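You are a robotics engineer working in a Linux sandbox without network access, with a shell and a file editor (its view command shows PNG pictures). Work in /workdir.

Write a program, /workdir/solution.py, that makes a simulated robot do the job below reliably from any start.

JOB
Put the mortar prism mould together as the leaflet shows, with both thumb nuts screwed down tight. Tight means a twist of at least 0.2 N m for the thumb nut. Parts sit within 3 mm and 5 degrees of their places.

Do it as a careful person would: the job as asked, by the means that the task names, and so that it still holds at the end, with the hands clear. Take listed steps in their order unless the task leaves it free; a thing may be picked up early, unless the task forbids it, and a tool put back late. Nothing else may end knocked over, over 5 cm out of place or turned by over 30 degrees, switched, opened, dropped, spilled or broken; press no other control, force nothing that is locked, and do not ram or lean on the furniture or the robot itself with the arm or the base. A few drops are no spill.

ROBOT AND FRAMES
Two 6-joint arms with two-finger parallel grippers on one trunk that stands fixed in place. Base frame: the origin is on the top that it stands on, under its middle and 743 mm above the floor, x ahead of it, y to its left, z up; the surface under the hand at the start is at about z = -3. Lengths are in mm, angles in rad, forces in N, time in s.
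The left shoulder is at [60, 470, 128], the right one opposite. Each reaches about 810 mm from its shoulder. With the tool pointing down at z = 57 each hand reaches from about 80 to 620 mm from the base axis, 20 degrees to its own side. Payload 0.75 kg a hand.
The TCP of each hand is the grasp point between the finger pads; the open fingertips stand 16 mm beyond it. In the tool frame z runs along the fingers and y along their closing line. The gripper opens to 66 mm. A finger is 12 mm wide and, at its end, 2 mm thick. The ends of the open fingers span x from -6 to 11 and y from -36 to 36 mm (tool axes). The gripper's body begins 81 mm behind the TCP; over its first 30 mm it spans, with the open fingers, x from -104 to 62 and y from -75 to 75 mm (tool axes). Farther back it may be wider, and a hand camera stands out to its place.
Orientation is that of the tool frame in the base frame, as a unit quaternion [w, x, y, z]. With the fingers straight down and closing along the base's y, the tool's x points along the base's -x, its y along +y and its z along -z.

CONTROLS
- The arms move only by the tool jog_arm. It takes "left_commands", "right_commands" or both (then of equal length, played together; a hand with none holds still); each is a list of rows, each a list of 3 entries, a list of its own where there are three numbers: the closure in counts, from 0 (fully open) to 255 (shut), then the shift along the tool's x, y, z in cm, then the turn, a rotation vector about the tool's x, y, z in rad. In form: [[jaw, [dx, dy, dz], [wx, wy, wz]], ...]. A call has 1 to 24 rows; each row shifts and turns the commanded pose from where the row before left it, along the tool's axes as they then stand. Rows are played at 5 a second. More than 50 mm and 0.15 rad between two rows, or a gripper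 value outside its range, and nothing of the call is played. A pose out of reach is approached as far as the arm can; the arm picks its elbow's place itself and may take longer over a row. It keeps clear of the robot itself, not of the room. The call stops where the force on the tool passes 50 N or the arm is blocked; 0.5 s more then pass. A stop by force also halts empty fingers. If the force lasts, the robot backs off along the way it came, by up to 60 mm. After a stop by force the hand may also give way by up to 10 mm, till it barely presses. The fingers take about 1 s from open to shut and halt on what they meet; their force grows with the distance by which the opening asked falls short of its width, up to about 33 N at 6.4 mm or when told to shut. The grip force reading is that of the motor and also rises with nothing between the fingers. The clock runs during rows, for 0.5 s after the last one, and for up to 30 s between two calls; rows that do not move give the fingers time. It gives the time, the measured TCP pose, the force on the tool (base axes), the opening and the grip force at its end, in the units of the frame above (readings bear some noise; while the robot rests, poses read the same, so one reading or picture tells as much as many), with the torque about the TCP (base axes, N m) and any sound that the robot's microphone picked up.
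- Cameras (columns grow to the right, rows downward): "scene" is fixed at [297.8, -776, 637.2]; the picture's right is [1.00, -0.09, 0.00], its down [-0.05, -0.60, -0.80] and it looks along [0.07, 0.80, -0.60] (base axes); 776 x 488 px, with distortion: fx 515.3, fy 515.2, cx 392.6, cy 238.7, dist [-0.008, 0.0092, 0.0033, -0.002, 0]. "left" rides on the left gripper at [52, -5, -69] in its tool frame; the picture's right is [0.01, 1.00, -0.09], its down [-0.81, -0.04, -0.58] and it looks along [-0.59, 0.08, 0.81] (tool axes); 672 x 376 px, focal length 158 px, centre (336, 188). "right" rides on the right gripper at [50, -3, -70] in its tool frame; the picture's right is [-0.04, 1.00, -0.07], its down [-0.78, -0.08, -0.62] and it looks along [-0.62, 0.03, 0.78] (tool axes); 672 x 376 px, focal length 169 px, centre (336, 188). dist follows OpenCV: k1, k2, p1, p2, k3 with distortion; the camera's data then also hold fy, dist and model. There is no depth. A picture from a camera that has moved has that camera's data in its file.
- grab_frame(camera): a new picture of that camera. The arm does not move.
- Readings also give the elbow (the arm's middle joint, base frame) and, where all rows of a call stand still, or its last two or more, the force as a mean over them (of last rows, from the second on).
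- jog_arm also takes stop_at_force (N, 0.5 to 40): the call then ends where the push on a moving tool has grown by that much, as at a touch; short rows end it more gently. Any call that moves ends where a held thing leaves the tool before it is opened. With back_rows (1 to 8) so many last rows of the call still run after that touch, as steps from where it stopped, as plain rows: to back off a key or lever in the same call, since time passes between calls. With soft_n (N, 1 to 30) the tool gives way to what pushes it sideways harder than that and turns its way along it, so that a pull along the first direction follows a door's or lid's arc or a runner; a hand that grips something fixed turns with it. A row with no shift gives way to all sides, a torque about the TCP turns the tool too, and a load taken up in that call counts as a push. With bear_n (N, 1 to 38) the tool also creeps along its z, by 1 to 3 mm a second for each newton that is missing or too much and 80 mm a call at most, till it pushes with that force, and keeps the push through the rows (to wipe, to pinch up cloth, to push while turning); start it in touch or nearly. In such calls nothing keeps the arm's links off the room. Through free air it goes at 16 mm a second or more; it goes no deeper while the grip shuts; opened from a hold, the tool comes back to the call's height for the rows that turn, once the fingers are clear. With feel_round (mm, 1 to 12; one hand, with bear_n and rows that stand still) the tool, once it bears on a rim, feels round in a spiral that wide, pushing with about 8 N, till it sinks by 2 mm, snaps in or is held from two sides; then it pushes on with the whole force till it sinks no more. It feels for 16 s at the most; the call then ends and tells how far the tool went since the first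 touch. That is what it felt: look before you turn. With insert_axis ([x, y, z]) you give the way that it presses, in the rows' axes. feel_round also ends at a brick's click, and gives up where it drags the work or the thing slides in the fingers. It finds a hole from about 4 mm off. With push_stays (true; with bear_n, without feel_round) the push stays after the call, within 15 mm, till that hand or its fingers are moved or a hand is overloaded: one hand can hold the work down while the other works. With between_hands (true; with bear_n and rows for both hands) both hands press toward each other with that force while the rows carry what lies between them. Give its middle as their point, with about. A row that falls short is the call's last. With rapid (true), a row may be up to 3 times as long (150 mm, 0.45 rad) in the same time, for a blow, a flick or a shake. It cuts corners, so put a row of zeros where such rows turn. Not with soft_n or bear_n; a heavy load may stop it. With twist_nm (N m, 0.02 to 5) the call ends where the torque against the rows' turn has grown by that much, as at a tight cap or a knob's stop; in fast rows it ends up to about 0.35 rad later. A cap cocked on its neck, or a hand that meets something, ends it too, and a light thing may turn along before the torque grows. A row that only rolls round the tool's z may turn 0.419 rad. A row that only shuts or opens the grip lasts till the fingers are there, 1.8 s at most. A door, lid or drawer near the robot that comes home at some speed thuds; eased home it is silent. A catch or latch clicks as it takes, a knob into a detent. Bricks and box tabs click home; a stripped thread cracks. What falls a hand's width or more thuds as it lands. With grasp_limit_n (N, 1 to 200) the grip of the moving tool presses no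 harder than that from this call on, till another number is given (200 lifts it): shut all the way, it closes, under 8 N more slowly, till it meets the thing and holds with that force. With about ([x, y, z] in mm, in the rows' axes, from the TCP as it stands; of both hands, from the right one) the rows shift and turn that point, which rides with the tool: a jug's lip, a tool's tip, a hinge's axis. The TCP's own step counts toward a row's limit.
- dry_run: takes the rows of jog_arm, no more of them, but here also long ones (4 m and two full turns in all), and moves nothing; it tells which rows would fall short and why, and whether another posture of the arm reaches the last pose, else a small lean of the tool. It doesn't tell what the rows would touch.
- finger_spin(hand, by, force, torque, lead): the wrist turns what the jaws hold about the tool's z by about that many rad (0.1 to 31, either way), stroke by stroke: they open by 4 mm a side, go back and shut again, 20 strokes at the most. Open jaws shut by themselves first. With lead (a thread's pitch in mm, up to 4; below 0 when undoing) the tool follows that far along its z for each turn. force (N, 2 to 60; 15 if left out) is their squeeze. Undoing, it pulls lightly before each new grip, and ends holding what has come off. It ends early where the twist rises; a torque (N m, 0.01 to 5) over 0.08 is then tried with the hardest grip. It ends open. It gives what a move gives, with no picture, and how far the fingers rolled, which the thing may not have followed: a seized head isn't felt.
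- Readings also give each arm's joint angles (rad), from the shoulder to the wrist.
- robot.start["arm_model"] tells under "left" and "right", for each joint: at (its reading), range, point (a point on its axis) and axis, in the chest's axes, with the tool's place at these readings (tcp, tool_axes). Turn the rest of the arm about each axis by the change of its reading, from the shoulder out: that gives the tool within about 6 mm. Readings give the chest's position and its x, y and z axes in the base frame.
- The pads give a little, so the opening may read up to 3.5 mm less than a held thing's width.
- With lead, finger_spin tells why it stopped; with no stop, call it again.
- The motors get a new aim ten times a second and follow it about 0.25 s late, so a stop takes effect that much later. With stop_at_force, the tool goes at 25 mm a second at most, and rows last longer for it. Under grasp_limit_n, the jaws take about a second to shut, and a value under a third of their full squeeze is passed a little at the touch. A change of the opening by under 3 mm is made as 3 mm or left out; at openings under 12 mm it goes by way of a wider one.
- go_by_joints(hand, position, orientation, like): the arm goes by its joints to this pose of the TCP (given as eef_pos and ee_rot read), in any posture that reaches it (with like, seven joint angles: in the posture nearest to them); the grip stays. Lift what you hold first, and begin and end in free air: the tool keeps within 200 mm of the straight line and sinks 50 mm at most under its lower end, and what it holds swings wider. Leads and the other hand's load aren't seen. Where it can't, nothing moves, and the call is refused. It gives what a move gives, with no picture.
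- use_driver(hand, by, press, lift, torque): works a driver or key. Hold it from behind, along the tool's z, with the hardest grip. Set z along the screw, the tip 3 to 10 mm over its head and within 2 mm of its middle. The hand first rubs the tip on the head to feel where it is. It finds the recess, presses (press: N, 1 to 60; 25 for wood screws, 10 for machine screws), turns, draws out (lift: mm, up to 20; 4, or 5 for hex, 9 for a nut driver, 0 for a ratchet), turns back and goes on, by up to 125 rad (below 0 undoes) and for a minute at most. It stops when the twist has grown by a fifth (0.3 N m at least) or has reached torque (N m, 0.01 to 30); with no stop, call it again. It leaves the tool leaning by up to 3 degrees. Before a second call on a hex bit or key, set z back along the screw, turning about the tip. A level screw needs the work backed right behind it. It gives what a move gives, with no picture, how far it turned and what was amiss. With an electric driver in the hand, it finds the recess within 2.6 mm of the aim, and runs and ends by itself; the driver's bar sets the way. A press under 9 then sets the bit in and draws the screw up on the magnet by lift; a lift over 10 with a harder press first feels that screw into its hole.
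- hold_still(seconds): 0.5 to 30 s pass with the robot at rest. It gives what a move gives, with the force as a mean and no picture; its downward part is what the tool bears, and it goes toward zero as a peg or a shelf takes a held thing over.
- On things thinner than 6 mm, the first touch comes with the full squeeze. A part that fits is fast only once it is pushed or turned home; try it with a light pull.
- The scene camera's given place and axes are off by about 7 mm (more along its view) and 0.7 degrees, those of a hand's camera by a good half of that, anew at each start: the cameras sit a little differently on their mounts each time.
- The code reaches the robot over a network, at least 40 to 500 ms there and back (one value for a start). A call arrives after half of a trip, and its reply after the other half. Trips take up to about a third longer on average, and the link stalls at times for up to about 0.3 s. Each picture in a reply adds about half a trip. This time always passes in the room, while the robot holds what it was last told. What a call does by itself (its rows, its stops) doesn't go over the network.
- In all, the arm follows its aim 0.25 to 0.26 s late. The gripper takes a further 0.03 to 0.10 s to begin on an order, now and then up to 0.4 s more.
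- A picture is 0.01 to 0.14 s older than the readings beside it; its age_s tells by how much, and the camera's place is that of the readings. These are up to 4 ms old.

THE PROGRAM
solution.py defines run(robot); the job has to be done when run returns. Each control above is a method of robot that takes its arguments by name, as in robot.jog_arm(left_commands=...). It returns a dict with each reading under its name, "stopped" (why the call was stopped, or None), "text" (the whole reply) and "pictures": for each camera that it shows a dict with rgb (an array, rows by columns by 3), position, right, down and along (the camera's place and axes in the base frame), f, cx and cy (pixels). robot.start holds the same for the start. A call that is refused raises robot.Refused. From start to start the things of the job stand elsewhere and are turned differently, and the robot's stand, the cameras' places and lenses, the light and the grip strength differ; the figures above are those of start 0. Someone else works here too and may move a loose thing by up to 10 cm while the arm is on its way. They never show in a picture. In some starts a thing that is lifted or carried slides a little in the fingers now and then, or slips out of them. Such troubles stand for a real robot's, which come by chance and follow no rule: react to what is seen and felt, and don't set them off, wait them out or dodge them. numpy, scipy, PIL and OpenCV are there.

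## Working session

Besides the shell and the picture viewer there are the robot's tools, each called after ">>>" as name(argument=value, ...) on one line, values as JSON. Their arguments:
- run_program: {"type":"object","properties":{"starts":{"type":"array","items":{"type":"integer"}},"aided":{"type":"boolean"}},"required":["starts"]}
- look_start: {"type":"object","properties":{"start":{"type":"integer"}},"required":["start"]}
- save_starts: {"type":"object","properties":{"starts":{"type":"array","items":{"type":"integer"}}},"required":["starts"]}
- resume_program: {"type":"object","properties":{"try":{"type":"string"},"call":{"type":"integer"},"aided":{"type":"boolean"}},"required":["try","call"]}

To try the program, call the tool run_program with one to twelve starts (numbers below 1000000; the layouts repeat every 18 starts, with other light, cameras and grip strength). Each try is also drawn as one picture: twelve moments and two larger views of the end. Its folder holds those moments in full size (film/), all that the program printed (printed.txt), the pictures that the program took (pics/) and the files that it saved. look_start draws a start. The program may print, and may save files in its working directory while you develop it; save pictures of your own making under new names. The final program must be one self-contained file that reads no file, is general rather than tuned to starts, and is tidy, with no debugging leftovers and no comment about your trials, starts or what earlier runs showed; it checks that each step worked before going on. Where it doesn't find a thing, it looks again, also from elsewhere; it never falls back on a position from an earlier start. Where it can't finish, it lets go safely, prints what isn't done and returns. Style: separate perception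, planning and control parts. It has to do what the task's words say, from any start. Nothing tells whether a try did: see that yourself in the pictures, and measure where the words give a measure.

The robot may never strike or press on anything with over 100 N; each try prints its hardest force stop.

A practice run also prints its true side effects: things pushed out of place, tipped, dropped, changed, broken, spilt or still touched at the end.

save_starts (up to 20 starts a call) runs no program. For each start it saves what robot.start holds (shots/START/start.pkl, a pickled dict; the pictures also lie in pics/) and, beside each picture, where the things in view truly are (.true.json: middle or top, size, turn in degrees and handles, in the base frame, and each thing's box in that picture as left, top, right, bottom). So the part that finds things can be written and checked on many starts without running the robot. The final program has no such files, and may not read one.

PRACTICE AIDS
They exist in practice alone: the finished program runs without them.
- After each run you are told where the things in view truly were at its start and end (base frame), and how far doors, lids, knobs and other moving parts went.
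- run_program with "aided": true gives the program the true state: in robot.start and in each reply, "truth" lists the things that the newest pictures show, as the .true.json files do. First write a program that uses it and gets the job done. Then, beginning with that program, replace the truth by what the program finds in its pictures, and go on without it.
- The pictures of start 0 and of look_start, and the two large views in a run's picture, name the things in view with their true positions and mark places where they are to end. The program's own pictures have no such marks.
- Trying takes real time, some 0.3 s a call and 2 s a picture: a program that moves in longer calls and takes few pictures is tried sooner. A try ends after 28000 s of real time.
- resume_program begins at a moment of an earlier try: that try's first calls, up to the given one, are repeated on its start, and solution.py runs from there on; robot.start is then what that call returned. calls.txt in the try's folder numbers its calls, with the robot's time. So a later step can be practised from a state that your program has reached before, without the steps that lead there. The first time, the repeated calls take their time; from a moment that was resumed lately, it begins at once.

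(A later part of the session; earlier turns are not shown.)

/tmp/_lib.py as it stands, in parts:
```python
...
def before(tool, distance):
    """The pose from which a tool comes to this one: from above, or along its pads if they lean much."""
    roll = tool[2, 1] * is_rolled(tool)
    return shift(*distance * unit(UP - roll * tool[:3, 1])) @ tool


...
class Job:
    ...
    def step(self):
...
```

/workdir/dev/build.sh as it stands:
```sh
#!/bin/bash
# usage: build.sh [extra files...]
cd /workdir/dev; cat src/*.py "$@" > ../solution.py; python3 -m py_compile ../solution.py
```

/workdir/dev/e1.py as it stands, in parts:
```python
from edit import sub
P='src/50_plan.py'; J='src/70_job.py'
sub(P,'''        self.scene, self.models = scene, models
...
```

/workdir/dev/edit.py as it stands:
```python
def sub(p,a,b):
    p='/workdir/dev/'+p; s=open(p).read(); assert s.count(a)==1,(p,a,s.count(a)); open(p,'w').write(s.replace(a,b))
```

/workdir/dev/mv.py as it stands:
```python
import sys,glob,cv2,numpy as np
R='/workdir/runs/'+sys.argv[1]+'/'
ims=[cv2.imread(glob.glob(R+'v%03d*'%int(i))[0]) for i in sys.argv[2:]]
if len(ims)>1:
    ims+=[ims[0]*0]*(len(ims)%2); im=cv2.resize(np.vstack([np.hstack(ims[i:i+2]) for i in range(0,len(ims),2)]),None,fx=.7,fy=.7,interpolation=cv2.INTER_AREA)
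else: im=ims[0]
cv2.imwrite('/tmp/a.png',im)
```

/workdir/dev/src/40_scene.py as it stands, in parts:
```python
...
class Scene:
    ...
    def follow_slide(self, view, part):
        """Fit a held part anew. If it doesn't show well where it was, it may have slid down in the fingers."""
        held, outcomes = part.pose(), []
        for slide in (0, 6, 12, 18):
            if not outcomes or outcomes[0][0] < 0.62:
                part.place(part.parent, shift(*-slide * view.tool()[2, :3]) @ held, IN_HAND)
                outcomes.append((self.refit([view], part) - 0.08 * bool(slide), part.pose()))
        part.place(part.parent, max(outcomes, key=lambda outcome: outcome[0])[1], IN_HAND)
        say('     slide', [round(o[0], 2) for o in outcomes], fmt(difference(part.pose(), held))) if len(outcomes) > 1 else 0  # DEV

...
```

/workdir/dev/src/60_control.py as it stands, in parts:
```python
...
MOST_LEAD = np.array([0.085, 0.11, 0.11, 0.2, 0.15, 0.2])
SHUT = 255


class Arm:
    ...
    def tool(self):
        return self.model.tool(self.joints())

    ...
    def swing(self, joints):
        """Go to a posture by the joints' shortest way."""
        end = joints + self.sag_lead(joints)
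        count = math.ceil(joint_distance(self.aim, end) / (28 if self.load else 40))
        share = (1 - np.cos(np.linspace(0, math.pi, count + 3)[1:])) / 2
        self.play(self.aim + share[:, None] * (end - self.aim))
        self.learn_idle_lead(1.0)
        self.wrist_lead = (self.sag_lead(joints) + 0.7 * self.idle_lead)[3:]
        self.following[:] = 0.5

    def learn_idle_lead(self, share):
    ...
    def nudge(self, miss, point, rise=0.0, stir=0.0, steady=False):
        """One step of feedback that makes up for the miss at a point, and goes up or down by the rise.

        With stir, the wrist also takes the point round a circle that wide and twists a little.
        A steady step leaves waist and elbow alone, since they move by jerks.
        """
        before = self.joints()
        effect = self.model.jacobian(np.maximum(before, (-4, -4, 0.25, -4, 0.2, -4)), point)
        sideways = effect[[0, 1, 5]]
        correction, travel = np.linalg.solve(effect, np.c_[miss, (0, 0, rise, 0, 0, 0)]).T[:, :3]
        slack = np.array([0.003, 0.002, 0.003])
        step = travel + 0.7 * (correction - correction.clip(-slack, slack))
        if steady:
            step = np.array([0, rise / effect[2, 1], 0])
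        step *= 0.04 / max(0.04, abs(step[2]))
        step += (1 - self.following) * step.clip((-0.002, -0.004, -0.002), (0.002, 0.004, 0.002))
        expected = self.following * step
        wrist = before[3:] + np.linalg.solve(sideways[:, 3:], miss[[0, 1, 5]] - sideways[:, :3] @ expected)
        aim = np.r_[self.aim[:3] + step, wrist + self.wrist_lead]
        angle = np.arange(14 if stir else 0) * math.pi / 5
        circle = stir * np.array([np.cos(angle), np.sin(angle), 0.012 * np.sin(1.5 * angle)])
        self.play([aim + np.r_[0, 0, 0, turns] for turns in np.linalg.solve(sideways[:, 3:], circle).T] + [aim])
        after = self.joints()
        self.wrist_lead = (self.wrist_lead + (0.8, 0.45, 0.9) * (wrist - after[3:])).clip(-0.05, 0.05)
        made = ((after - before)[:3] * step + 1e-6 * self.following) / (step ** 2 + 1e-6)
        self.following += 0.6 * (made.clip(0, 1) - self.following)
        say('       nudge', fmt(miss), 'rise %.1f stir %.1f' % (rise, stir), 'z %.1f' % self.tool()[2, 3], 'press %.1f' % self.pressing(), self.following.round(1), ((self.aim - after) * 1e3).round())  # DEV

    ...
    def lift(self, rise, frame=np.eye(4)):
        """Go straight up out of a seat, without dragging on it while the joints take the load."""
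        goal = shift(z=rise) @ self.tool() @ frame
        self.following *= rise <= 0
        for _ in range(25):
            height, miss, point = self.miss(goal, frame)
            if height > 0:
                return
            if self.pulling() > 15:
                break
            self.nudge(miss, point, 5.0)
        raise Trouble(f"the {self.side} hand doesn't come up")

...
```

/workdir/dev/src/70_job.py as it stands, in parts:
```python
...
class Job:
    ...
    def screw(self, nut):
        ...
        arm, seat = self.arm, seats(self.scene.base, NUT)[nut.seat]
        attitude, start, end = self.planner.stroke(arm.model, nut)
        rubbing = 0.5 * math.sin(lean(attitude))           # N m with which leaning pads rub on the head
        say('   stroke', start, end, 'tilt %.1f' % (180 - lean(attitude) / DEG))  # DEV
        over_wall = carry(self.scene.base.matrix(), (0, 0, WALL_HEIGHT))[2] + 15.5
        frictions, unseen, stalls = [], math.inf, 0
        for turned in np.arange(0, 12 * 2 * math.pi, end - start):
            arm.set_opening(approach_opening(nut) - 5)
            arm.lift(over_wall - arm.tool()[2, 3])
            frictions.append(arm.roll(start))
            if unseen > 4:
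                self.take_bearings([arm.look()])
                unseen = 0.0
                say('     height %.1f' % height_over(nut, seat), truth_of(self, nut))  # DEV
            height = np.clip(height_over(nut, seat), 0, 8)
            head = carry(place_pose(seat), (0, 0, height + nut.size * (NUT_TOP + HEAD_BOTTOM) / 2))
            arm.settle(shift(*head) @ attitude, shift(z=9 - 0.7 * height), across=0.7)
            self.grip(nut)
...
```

```bash
cd /workdir/dev; cat > /tmp/e.py <<'E'
from edit import sub
sub('src/60_control.py','        self.following *= rise <= 0\n','        self.following[:] = 0\n')
sub('src/70_job.py','''            arm.lift(over_wall - arm.tool()[2, 3])
''','''            if (sag := over_wall - arm.tool()[2, 3]) > 0:
                arm.lift(sag)
''')
sub('src/40_scene.py','(0, 6, 12, 18)','(0, 7, 14, 21)')
E
PYTHONPATH=. python3 /tmp/e.py; n=$(grep -n "TROUBLE 823" ../runs/030_start103/out.txt | cut -d: -f1); sed -n "$((n-50)),$((n+2))p" ../runs/030_start103/out.txt | cut -c1-150 | sed -E 's/ +/ /g'
```

```text
 swung right [0.85 0.44 1.43 0.12 1.17 2.45] [330.8 -116.1 111.2 | -119.86 -124.31 -10.48]
 nudge [1.2 -2.9 -0.0 | 0.06 0.19 -1.11] rise -5.0 stir 0.0 z 106.6 press -5.9 [0.8 0.3 0.8] [ -5. -22. -13. 1. 7. 13.]
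 [083] load 0.43 [-0.0 0.0 -0.0 | 0.00 -0.00 -0.05] 10.1
 [084] bearings 0.58 [-0.4 -0.5 -0.0 | 0.00 -0.01 -0.06] [0.3 0.2 -0.1 | 0.40 -0.05 0.05]
 nudge [-0.2 1.2 -0.0 | 0.74 -0.43 -0.10] rise -11.3 stir 0.0 z 99.8 press -4.0 [0.8 0.1 0.8] [ -2. -11. -9. 3. -3. 11.]
 nudge [0.6 3.4 -0.0 | 0.57 -0.47 0.21] rise -6.8 stir 0.0 z 95.5 press -2.3 [0.5 0.1 0.9] [ -1. 0. -12. 7. -0. 7.]
 nudge [0.4 2.7 -0.0 | 0.03 -0.19 0.24] rise -4.0 stir 0.0 z 91.8 press -1.9 [0.2 0.4 1. ] [ 1. 5. -12. 11. 2. -0.]
 nudge [-0.9 1.4 -0.0 | -0.21 -0.00 0.37] rise -1.6 stir 0.0 z 89.3 press -2.3 [0.2 0.8 0.6] [ 2. 3. -11. 6. -2. 3.]
 [085] load 0.40 [-0.0 0.0 -0.0 | 0.00 -0.00 -0.02] 10.1
 [086] bearings 0.65 [-0.2 -0.1 -0.0 | 0.00 -0.01 0.09] [0.0 0.1 -0.2 | 0.44 -0.10 0.09]
 ins h 49.4 behind 0.0
 nudge [0.9 0.1 -0.0 | -0.28 -0.61 0.03] rise -2.5 stir 0.0 z 86.7 press -1.6 [0.1 0.5 0.8] [ 5. 6. -14. 1. 6. 10.]
 ins h 46.7 behind 0.0
 nudge [0.9 -0.4 -0.0 | -0.55 -0.45 -0.20] rise -2.0 stir 0.0 z 84.7 press -1.6 [0.1 0.6 0.8] [ 2. 7. -14. 1. 8. 14.]
 ins h 44.8 behind 0.1
 nudge [0.1 -1.6 -0.0 | -0.56 -0.18 -0.34] rise -0.0 stir 0.0 z 82.8 press -4.1 [0.1 0.6 0.8] [ 2. 3. -15. -5. 10. 21.]
 ins h 42.8 behind 0.0
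 nudge [0.7 -1.5 -0.0 | -0.37 -0.38 -0.26] rise -0.0 stir 0.0 z 82.5 press -5.0 [0.1 0.6 0.8] [ -0. 3. -14. -8. 9. 23.]
 ins h 42.6 behind 0.0
 nudge [0.9 -1.4 -0.0 | -0.21 -0.30 -0.18] rise -0.0 stir 0.0 z 82.4 press -5.5 [0.1 0.6 0.8] [ -2. 3. -14. -12. 10. 22.]
 ins h 42.4 behind 0.0
 nudge [1.0 -1.5 -0.0 | -0.10 -0.24 0.05] rise -0.0 stir 0.0 z 82.1 press -5.0 [0.1 0.6 0.8] [ -6. 3. -15. -11. 12. 18.]
 ins h 42.1 behind 0.0
 nudge [1.0 -1.6 -0.0 | 0.14 0.08 0.03] rise -0.0 stir 0.0 z 82.0 press -5.9 [0.1 0.6 0.8] [ -7. 2. -14. -17. 12. 19.]
 ins h 42.0 behind 0.0
 nudge [1.0 -1.6 -0.0 | 0.24 0.19 0.04] rise -0.0 stir 0.0 z 81.9 press -4.9 [0.1 0.6 0.8] [ -9. 2. -14. -21. 13. 20.]
 ins h 41.9 behind 0.0
 nudge [1.0 -1.6 -0.0 | 0.37 0.34 -0.04] rise -0.0 stir 0.0 z 81.7 press -4.5 [0.1 0.6 0.8] [-13. 2. -15. -20. 16. 15.]
 ins h 41.7 behind 0.0
 nudge [0.8 -1.6 -0.0 | 0.60 0.67 0.08] rise -0.0 stir 0.0 z 81.6 press -4.2 [0.1 0.6 0.8] [-15. 2. -15. -21. 18. 15.]
 ins h 41.6 behind 0.0
 nudge [0.7 -1.6 -0.0 | 0.76 0.95 -0.06] rise -0.0 stir 0.0 z 81.3 press -6.6 [0.1 0.6 0.8] [-19. 1. -14. -20. 17. 8.]
 ins h 41.3 behind 0.0
 nudge [0.7 -1.6 -0.0 | 1.10 1.15 0.15] rise -2.0 stir 0.0 z 81.1 press -3.8 [0.1 0.3 0.8] [-21. 7. -14. -24. 18. 8.]
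 ins h 41.1 behind 1.8
 nudge [0.7 -1.5 -0.0 | 1.24 1.30 0.07] rise -2.0 stir 0.0 z 78.9 press -1.9 [0.1 0.6 0.8] [-23. 8. -12. -26. 21. 10.]
 ins h 38.8 behind 1.4
 nudge [0.3 -1.7 -0.0 | 1.54 1.40 -0.15] rise -2.0 stir 0.0 z 77.1 press -1.5 [0.1 0.6 0.8] [-23. 10. -12. -28. 23. 14.]
 [087] end 0.0
 ins h 37.1 behind 0.0
 nudge [0.0 -0.9 -0.0 | 1.77 1.45 -0.20] rise -3.5 stir 0.0 z 74.4 press 2.7 [0. 0.9 0.4] [-40. 7. -1. -25. 14. 10.]
 ins h 34.3 behind 0.8
 nudge [0.0 -1.1 -0.0 | 1.86 1.46 -0.04] rise -3.5 stir 0.0 z 72.2 press 0.7 [0. 0.4 0.5] [-57. 9. 5. -28. 25. 13.]
 ins h 32.2 behind 2.0
 nudge [0.0 -1.1 -0.0 | 1.63 1.69 -0.10] rise -3.5 stir 0.0 z 69.7 press 3.5 [0. 0.7 0.3] [-72. 9. 13. -33. 20. 15.]
 [088] end 0.0
 ins h 29.6 behind 0.0
 nudge [0.0 -0.0 -0.0 | 1.62 1.48 0.00] rise -3.5 stir 0.0 z 66.8 press 3.3 [0.1 0.6 0.5] [-85. 11. 17. -35. 24. 15.]
 ins h 26.8 behind 0.6
 gave in [ 1. -12. -1. -1. 6. 4.]
TROUBLE 823 the right arm doesn't follow its aim
 nudge [0.0 0.0 0.0 | 0.00 0.00 0.00] rise 5.0 stir 0.0 z 53.0 press -7.7 [0. 0. 0.1] [ -6. -23. -9. -20. 22. 6.]
 nudge [-0.0 -0.1 0.0 | 0.41 0.49 -0.16] rise 5.0 stir 0.0 z 53.1 press -14.5 [0. 0. 0.] [-13. -35. -17. -13. 23. -2.]
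```

```bash
cd /workdir/dev; grep -E "^\s+\[0(7[6-9]|8[0-9]|9[0-9])\]" ../runs/030_start103/out.txt | grep -v around | cut -c1-110; python3 mv.py 030_start103 80 82 83 88; grep -n "def end_marks" -A22 src/35_search.py
```

```text
  [076] load 0.68 [0.0 0.2 0.0 | 0.01 0.00 -0.13] 10.1
  [077] end 16.25
  [078] load 0.60 [-0.0 0.5 0.0 | 0.00 -0.00 -0.01] 10.1
  [079] pick 0.78 [-1.6 -0.2 0.1 | -0.01 -0.01 -0.11] [-0.2 0.1 0.7 | -0.01 0.04 -0.01]
  [080] pick 0.71 [-1.6 -0.3 0.1 | -0.04 -0.04 -0.18] [-0.2 0.1 0.7 | -0.02 0.06 -0.01]
  [081] end -2.25
  [082] load 0.48 [-0.0 -0.5 -0.0 | -0.04 -0.00 0.18] 10.1
  [083] load 0.43 [-0.0 0.0 -0.0 | 0.00 -0.00 -0.05] 10.1
  [084] bearings 0.58 [-0.4 -0.5 -0.0 | 0.00 -0.01 -0.06] [0.3 0.2 -0.1 | 0.40 -0.05 0.05]
  [085] load 0.40 [-0.0 0.0 -0.0 | 0.00 -0.00 -0.02] 10.1
  [086] bearings 0.65 [-0.2 -0.1 -0.0 | 0.00 -0.01 0.09] [0.0 0.1 -0.2 | 0.44 -0.10 0.09]
  [087] end 0.0
  [088] end 0.0
  [093] end 12.5
  [094] load 0.32 [0.0 0.1 0.0 | 0.01 0.00 -0.23] 10.1
  [095] bearings 0.61 [-0.4 -0.2 0.0 | -0.00 -0.00 -0.02] [0.1 0.2 0.4 | 0.00 0.06 -0.01]
  [096] load 0.46 [0.0 0.1 -0.0 | -0.00 -0.00 0.56] 10.1
  [097] bearings 0.60 [-0.4 -0.2 0.0 | 0.00 -0.00 0.09] [0.1 0.2 0.4 | 0.10 -0.01 0.03]
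  [098] end 0.0
  [099] end 0.0
77:def end_marks(view, size, poses):
78-    """How well the picture bears out the end of a held divider's top, for poses that put it ever further out.
79-
80-    The top is plain up to its end, and there differs from what is beside it and beyond it.
81-    """
82-    points = size * np.array([(-np.sign(poses[0][0, 0]) * DIVIDER_X, y, WALL_HEIGHT) for y in (-8, 0, 8)])
83-    pixels = np.array([view.project(carry(where, points)) for where in view.frames()[1] @ poses])
84-    step, colours = 1.2 * unit(pixels[-1, 1] - pixels[0, 1]), np.log(cv2.blur(view.light, (3, 1)) + 0.02)
85-    inner, outer = (cv2.remap(colours, (pixels + way * step).astype(np.float32), None, cv2.INTER_LINEAR) for way in (-1, 1))
86-    across = np.linalg.norm(outer - inner, axis=2)[:, 1]
87-    beside, beyond = (np.linalg.norm(np.diff(row, axis=1), axis=2).min(1) for row in (inner, outer))
88-    before = np.r_[np.zeros(12), np.maximum.accumulate(across)[:-12]]
89-    return np.array([2, 1, -0.5, -2]) @ [contrast / (contrast + 0.3) for contrast in (across, beside, beyond, before)]
90-
91-
92-def ranked(poses, marks_of, middle):
93-    """The poses by their marks, with no more than a few at one place."""
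94-    poses = poses[np.argsort(-marks_of(poses))]
95-    cells, counts = map(tuple, np.round((poses @ np.r_[middle, 1])[:, :2] / 25)), defaultdict(itertools.count)
96-    return poses[[next(counts[cell]) < 5 for cell in cells]]
97-
98-
99-def best_variants(poses, variants, marks_of):
```

View /tmp/a.png

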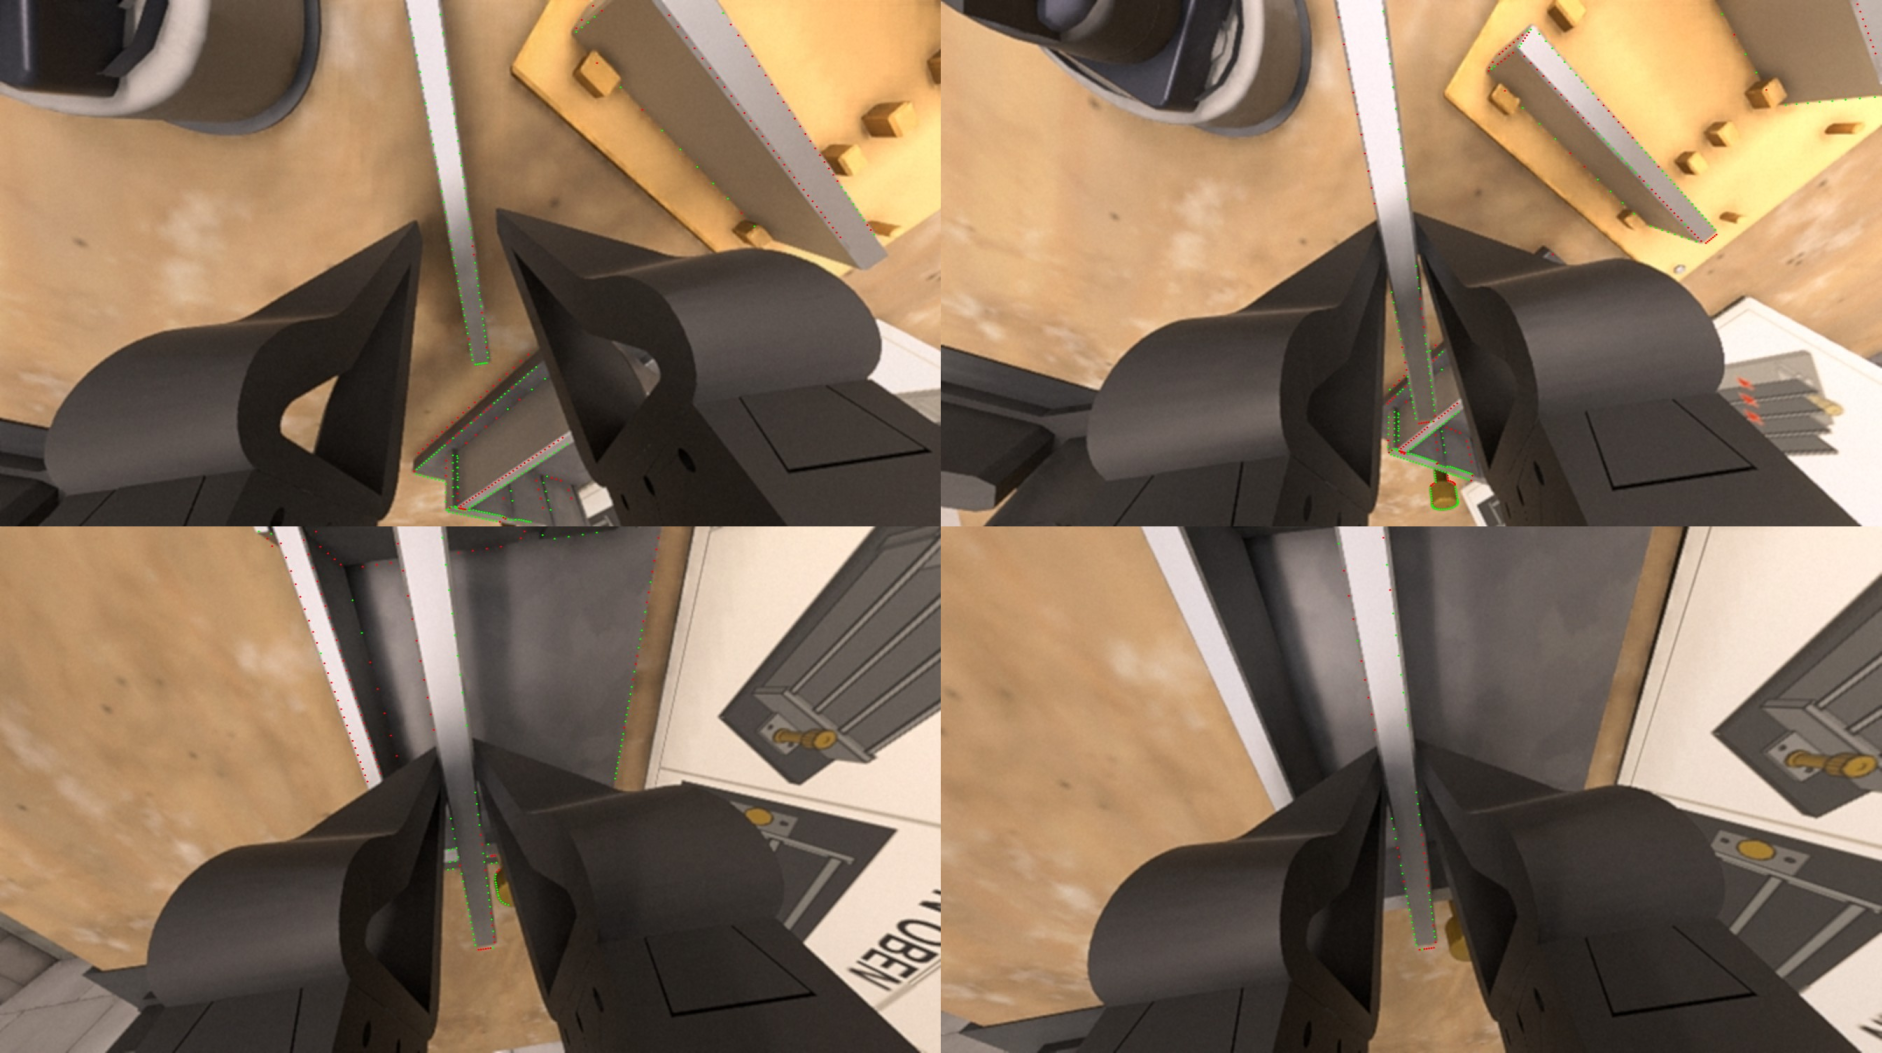

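```bash
cd /workdir/dev; cat > /tmp/e.py <<'E'
from edit import sub
sub('src/60_control.py','''        expected = self.following * step
''','''        wound = self.aim[0] - before[0] - self.idle_lead[0]
        step[0] = np.clip(wound + step[0], -MOST_WAIST_PUSH, MOST_WAIST_PUSH) - wound
        expected = self.following * step
''')
sub('src/60_control.py','''SHUT = 255
''','''MOST_WAIST_PUSH = 0.03                                 # more lead than that would shove the base
SHUT = 255
''')
E
PYTHONPATH=. python3 /tmp/e.py; ./build.sh devhooks.py devrun.py; cat src/30_view.py | sed -n 1,400p | head -300
```

```text
# ======================================================================================
# Perception
# ======================================================================================

GAMMA = 2.2


def camera_pose(picture):
    axes = np.column_stack([picture["right"], picture["down"], picture["along"]])
    return pose(Rotation.from_matrix(axes).as_matrix(), picture["position"])


def edge_field(image, floor, blur):
    """Per pixel, how clearly an edge runs there (0 to 1), as a vector at twice its normal's angle."""
    gx, gy = cv2.Sobel(image, -1, 1, 0) / 8, cv2.Sobel(image, -1, 0, 1) / 8
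    xx, yy, xy = (gx * gx).sum(2), (gy * gy).sum(2), (gx * gy).sum(2)
    return cv2.GaussianBlur(np.dstack([xx - yy, 2 * xy]) / (xx + yy + floor)[..., None], (0, 0), blur)


def fall_field(image, floor, blur):
    """Per pixel, how clearly the value falls there (0 to 1), as a vector down the slope."""
    fall = -np.dstack([cv2.Sobel(image, -1, 1, 0), cv2.Sobel(image, -1, 0, 1)]) / 8
    square = (fall ** 2).sum(2, keepdims=True)
    return cv2.GaussianBlur(fall * np.sqrt(square) / (square + floor), (0, 0), blur)


def normals_of(directions):
    return directions[..., ::-1] * (1, -1) / (np.linalg.norm(directions, axis=-1, keepdims=True) + 1e-12)


def doubled(normals):
    return np.stack([normals[..., 0] ** 2 - normals[..., 1] ** 2, 2 * normals.prod(-1)], -1)


class View:
    """A picture of a hand camera, with the arm's readings at that time."""

    def __init__(self, model, picture, opening):
        self.model, self.rgb, self.opening = model, picture["rgb"], opening
        self.focal, self.centre = picture["f"], np.array([picture["cx"], picture["cy"]]) - 0.5
        self.joints = model.solve(camera_pose(picture) @ inverse(model.given_mount))
        self.drift = model.drift
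        self.wobble = Unknown(pose_spread(0.25, 0.25, 0.1 * DEG, 0.1 * DEG))
        self.light = cv2.GaussianBlur((self.rgb.astype(np.float32) / 255) ** GAMMA, (0, 0), 0.6)
        logs = np.log(cv2.GaussianBlur(self.rgb.astype(np.float32), (0, 0), 0.6) + 15)
        self.brass = logs[..., 1] - logs[..., 2]     # highest on the nuts, whatever the shading
        self.warmth = logs[..., 0] - logs[..., 2]    # lowest on steel and paper
        self.clear = self.mask_fingers()
        self.strange, self.steel = self.clear, None  # see Scene.sort_pixels

    def mask_fingers(self):
        """Mark the pixels that show the room rather than the hand."""
        height, width = self.rgb.shape[:2]
        hand = np.zeros((height, width), np.uint8)
        for side in (-1, 1):
            corners = self.project(carry(self.frames()[1], finger_corners(self.opening, side)))
            knee, heel = corners[0], corners[-1]
            outline = np.vstack([corners, heel + (0, height), (knee[0] + side * width, 2 * height),
                                 knee + (side * width, -0.05 * width)])
            cv2.fillPoly(hand, [outline.round().astype(np.int32)], 1)
        hand[[0, -1]] = hand[:, [0, -1]] = 1
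        return cv2.dilate(hand, np.ones((5, 5), np.uint8)) == 0

    def unknowns(self):
        return self.model.unknowns() + [self.drift, self.wobble]

    def tool(self):
        return self.model.tool(self.joints, self.drift) @ twist(self.wobble.value)

    def frames(self):
        """The matrices that lead into the camera's frame: from the base frame, and from the tool frame."""
        mount = self.model.mount()
        return inverse(np.array([self.tool() @ mount, mount]))

    def project(self, points):
        return points[..., :2] / np.maximum(points[..., 2:], 1) * self.focal + self.centre

    def lookup(self, image, pixels):
        index = np.clip(np.round(pixels), 0, (image.shape[1] - 1, image.shape[0] - 1)).astype(int)
        return image[index[..., 1], index[..., 0]]

    def pixels(self, points):
        return self.project(carry(self.frames()[0], points))

    def at_height(self, pixels, heights):
        """Where the rays through these pixels meet those heights."""
        camera = inverse(self.frames()[0])
        rays = np.insert((pixels - self.centre) / self.focal, 2, 1, -1) @ camera[:3, :3].T
        return camera[:3, 3] + rays * ((heights - camera[2, 3]) / np.minimum(rays[..., 2], -1e-3))[..., None]

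    @cached_property
    def edge_field(self):
        return edge_field(255 * self.light ** (1 / GAMMA), 40, 1.5) * self.clear[..., None]

    @cached_property
    def brass_field(self):
        return fall_field(self.brass, 1e-3, 1.5) * self.clear[..., None]

    @cached_property
    def segments(self):
        """The straight edges in the picture, as pairs of pixels."""
        images = cv2.cvtColor(self.rgb, cv2.COLOR_RGB2GRAY), (200 * self.warmth + 70).clip(0, 255).astype(np.uint8)
        found = [cv2.createLineSegmentDetector().detect(image)[0] for image in images]
        ends = np.vstack([np.zeros((0, 2, 2))] + [lines.reshape(-1, 2, 2) for lines in found if lines is not None])
        return ends[(np.linalg.norm(ends[:, 0] - ends[:, 1], axis=1) > 25) & self.lookup(self.clear, ends.mean(1))]

    def explained(self, parts):
        """Mark the pixels on the edges of these parts."""
        mask = np.zeros(self.clear.shape, np.uint8)
        for part in parts:
            if not part.held:
                _, pixels, normals, _ = self.visible_edges(part, parts)
                dashes = pixels[:, None] + normals_of(normals)[:, None] * [[-3], [3]]
                cv2.polylines(mask, list(dashes.round().astype(np.int32)), False, 1, 2)
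        return mask > 0

    def strange_segments(self):
        return self.segments[self.lookup(self.strange, np.linspace(self.segments[:, 0], self.segments[:, 1], 12)).mean(0) > 0.4]

    def support(self, pixels, normals, brass=False):
        """How well the picture bears out new edges with these normals at these pixels, from -1 to 1."""
        field, way = (self.brass_field, normals) if brass else (self.edge_field, doubled(normals))
        return (self.lookup(field, pixels) * way).sum(-1) * self.lookup(self.strange, pixels)

    def shows(self, points, others):
        """Which of these points are in sight."""
        shown, eye = self.lookup(self.clear, self.pixels(points)), inverse(self.frames()[0])[:3, 3]
        for other in others:
            back = inverse(other.matrix())
            shown[shown] = ~other.shape.hides(carry(back, points[shown]), carry(back, eye), 10 * (other.name not in KIT))
        return shown

    def visible_edges(self, part, others=()):
        """The part's edge samples in sight: their points, pixels, normals in the picture and trust."""
        frames = self.frames()
        matrix = frames[int(part.held)] @ part.matrix()
        eye = inverse(matrix)[:3, 3]
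        samples = part.shape.edges(eye)
        seen = carry(matrix, samples[:, :3])
        pixels = self.project(seen)
        keep = self.lookup(self.clear, pixels) & (seen[:, 2] > 20) & ~part.shape.hides(samples[:, :3], eye, -0.03)
        for other in others:
            if other is not part and keep.any() and (not other.held or other.parent is self.model):
                back = inverse(frames[int(other.held)] @ other.matrix())
                keep[keep] = ~other.shape.hides(carry(back, 0.98 * seen[keep]), back[:3, 3], 1.0)
        normals = normals_of(self.project(carry(matrix, samples[keep, :3] + 0.1 * samples[keep, 3:6])) - pixels[keep])
        edges = samples[keep, :3], pixels[keep], normals, samples[keep, 6]
        if not part.shape.brass:
            return edges
        inside, outside = (part.shape.hides(carry(inverse(matrix), 3 * seen[keep] + step * normals @ np.eye(2, 3)), eye, 0)
                           for step in (-3, 3))
        normals[outside] *= -1
        return tuple(values[inside != outside] for values in edges)

    def find_edges(self, pixels, normals, reach, brass=False):
        """Look for an edge along each normal; gives its offset and how clear it is (0 to 1)."""
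        steps = np.arange(-reach - 1, reach + 1.01, 0.5)
        line = pixels[:, None] + steps[:, None] * normals[:, None]
        aside = 0.8 * normals[:, None, ::-1] * (1, -1)
        profile = sum(cv2.remap(self.brass if brass else self.light, (line + k * aside).astype(np.float32), None,
                                cv2.INTER_CUBIC, borderMode=cv2.BORDER_REPLICATE) for k in (-1, 0, 1)) / 3
        fall = profile[:, :-2] - profile[:, 2:]
        slope = fall.clip(0) if brass else np.linalg.norm(fall, axis=2)
        gain = 330 if brass else 255 / GAMMA * profile[:, 2:-2].mean(2).clip(0.004) ** (1 / GAMMA - 1)
        before, here, after, steps = slope[:, :-2], slope[:, 1:-1], slope[:, 2:], steps[2:-2]
        contrast = gain * here * ((here >= before) & (here > after) & self.lookup(self.clear, line[:, 2:-2]))
        best = (contrast / (contrast + 15) * np.exp(-0.5 * (steps / (0.6 * reach)) ** 2)).argmax(1)
        before, here, after, contrast = (a[np.arange(len(best)), best] for a in (before, here, after, contrast))
        peak = (0.25 * (before - after) / np.minimum(before - 2 * here + after, -1e-9)).clip(-0.3, 0.3)
        return steps[best] + peak, contrast ** 2 / (contrast ** 2 + 100)


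def agreement(views, part, others=(), within=0.8, doubt=10.0):
    """The share of a part's edges in sight that the pictures show where they should be; less if they are few."""
    found, count = 0.0, doubt
    for view in views:
        _, pixels, normals, trust = view.visible_edges(part, others)
        if len(pixels):
            offsets, clearness = view.find_edges(pixels, normals, 2.5, part.shape.brass)
            found += (trust * clearness * (np.abs(offsets) < within * (1 + 0.5 * part.shape.brass))).sum()
            count += trust.sum()
    return found / count


def in_sight(view, part, others=()):
    """How much of a part's edges a picture can show."""
    return view.visible_edges(part, others)[3].sum()


def novelty(views, part, others):
    """The share of a part's edges in sight that are not those of other parts."""
    new, count = 0.0, 1e-9
    for view in views:
        _, pixels, _, trust = view.visible_edges(part, others)
        new += trust[~view.lookup(view.explained(others), pixels)].sum()
        count += trust.sum()
    return new / count


def near(views, part, count=5):
    """The views that show much of a part from nearby, the best first."""
    distances = {view: norm(view.tool()[:3, 3] - part.middle()) for view in views}
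    worths = {view: view.lookup(view.clear, view.pixels(part.outline())).mean() / (distance + 90) ** 2
              for view, distance in distances.items() if distance < 430}
    return sorted(filter(worths.get, worths), key=worths.get, reverse=True)[:count]


def slopes(function, unknowns, columns):
    """A function's value and its slopes by those of its unknowns that have columns, per unit of spread."""
    value, used, rates = function(), [], []
    for unknown in dict.fromkeys(unknowns):
        for index, column in enumerate(columns.get(unknown, ())):
            kept = unknown.value[index]
            unknown.value[index] += 1e-3 * unknown.spread[index]
            rates.append((function() - value) / 1e-3)
            unknown.value[index] = kept
            used.append(column)
    return value, used, np.reshape(rates, (len(used),) + value.shape)


def fit(sightings, unknowns, others=(), reaches=(4, 3, 2, 2, 1.5)):
    """Adjust the unknowns till the parts' edges lie on those in the pictures.

    Sightings are pairs of a view and a part; the others may hide them. Each reach is one round
    of looking for edges that many pixels off. Gives the unknowns' covariance.
    """
    ends = np.cumsum([len(unknown.value) for unknown in unknowns])
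    columns = {unknown: range(end - len(unknown.value), end) for unknown, end in zip(unknowns, ends)}
    for reach in reaches:
        cameras = {view: slopes(view.frames, view.unknowns(), columns) for view in {s[0] for s in sightings}}
        bodies = {part: slopes(part.matrix, part.unknowns(), columns) for part in {s[1] for s in sightings}}
        blocks = []
        for view, part in sightings:
            points, pixels, normals, trust = view.visible_edges(part, others)
            if len(points) < 4:
                continue
            offsets, clearness = view.find_edges(pixels, normals, reach, part.shape.brass)
            (frames, view_columns, frame_rates), (body, part_columns, body_rates) = cameras[view], bodies[part]
            frame = frames[int(part.held)]
            seen = carry(frame @ body, points)
            pull = np.c_[normals, -(normals * seen[:, :2]).sum(1) / seen[:, 2]] * view.focal / seen[:, 2:]
            by_entry = (pull[:, :, None] * np.c_[points, np.ones(len(points))][:, None]).reshape(-1, 12)
            rates = np.concatenate([frame_rates[:, int(part.held)] @ body, frame @ body_rates])
            blocks.append((view_columns + part_columns, by_entry @ rates[:, :3].reshape(-1, 12).T,
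                           offsets, trust * clearness / 0.5 ** 2, part.shape.brass))
        strain = np.concatenate([(u.value - u.expected) / u.spread for u in unknowns])
        step = np.zeros(ends[-1])
        for width in (0.8, 0.4, 0.3, 0.3):
            normal, right = np.eye(ends[-1]), -strain
            for used, rows, offsets, weights, brass in blocks:
                weights = weights / (1 + ((offsets - rows @ step[used]) / (width * reach)) ** 2) ** 2
                weighted = rows.T * weights
                if brass:                    # colour bleeds, so an outline that is wider all round tells little
                    weighted -= np.outer(weighted.sum(1), weights) / (weights.sum() + 10)
                normal[np.ix_(used, used)] += weighted @ rows
                right[used] += weighted @ offsets
            step = np.linalg.solve(normal, right)
        for unknown in unknowns:
            unknown.value += step[columns[unknown]] * unknown.spread
    spread = np.concatenate([unknown.spread for unknown in unknowns])
    return inverse(normal) * np.outer(spread, spread)


def best_shift(view, parts, others, radius):
    """The shift in pixels at which some parts' edges best match the picture's."""
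    shifts, marks = np.array(list(itertools.product(np.arange(-radius, radius + 1, 2), repeat=2))), 0
    for part in parts:
        _, pixels, normals, trust = view.visible_edges(part, others)
        marks += view.support(pixels + shifts[:, None], normals, part.shape.brass) @ trust
    return shifts[marks.argmax()]


def best_of(unknowns, guesses, improve, judge):
    """Improve each guess at the first unknown and keep the outcome that is judged best; gives its mark."""
    start, outcomes = [unknown.value.copy() for unknown in unknowns], []
    for guess in guesses:
        for unknown, value in zip(unknowns, [guess] + start[1:]):
            unknown.value = np.array(value, float)
        improve()
        outcomes.append((judge(), [unknown.value for unknown in unknowns]))
    mark, values = max(outcomes, key=lambda outcome: outcome[0])
    for unknown, value in zip(unknowns, values):
        unknown.value = value
    return mark


def fit_mount(model, pictures, opening):
    """Find the camera's place on the hand from its fingers, which stay sharp in a blend of pictures."""
    blend = dict(pictures[0], rgb=np.mean([picture["rgb"] for picture in pictures], 0))
    view = View(model, blend, opening)
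    view.clear[3:-3, 3:-3] = True
    fingers = Part("fingers", Unknown(1, 1), model, np.eye(4), np.ones(6), fingers_shape(opening))
    best_of([model.mount_error], itertools.product((-5, 0, 5), (-5, 0, 5), (-20, -10, 0, 10, 20), [0], [0], [0]),
            lambda: fit([(view, fingers)], [model.mount_error], (), (14, 10, 8, 5, 3, 2)),
            lambda: agreement([view], fingers, within=0.4))
    return view, fingers
```

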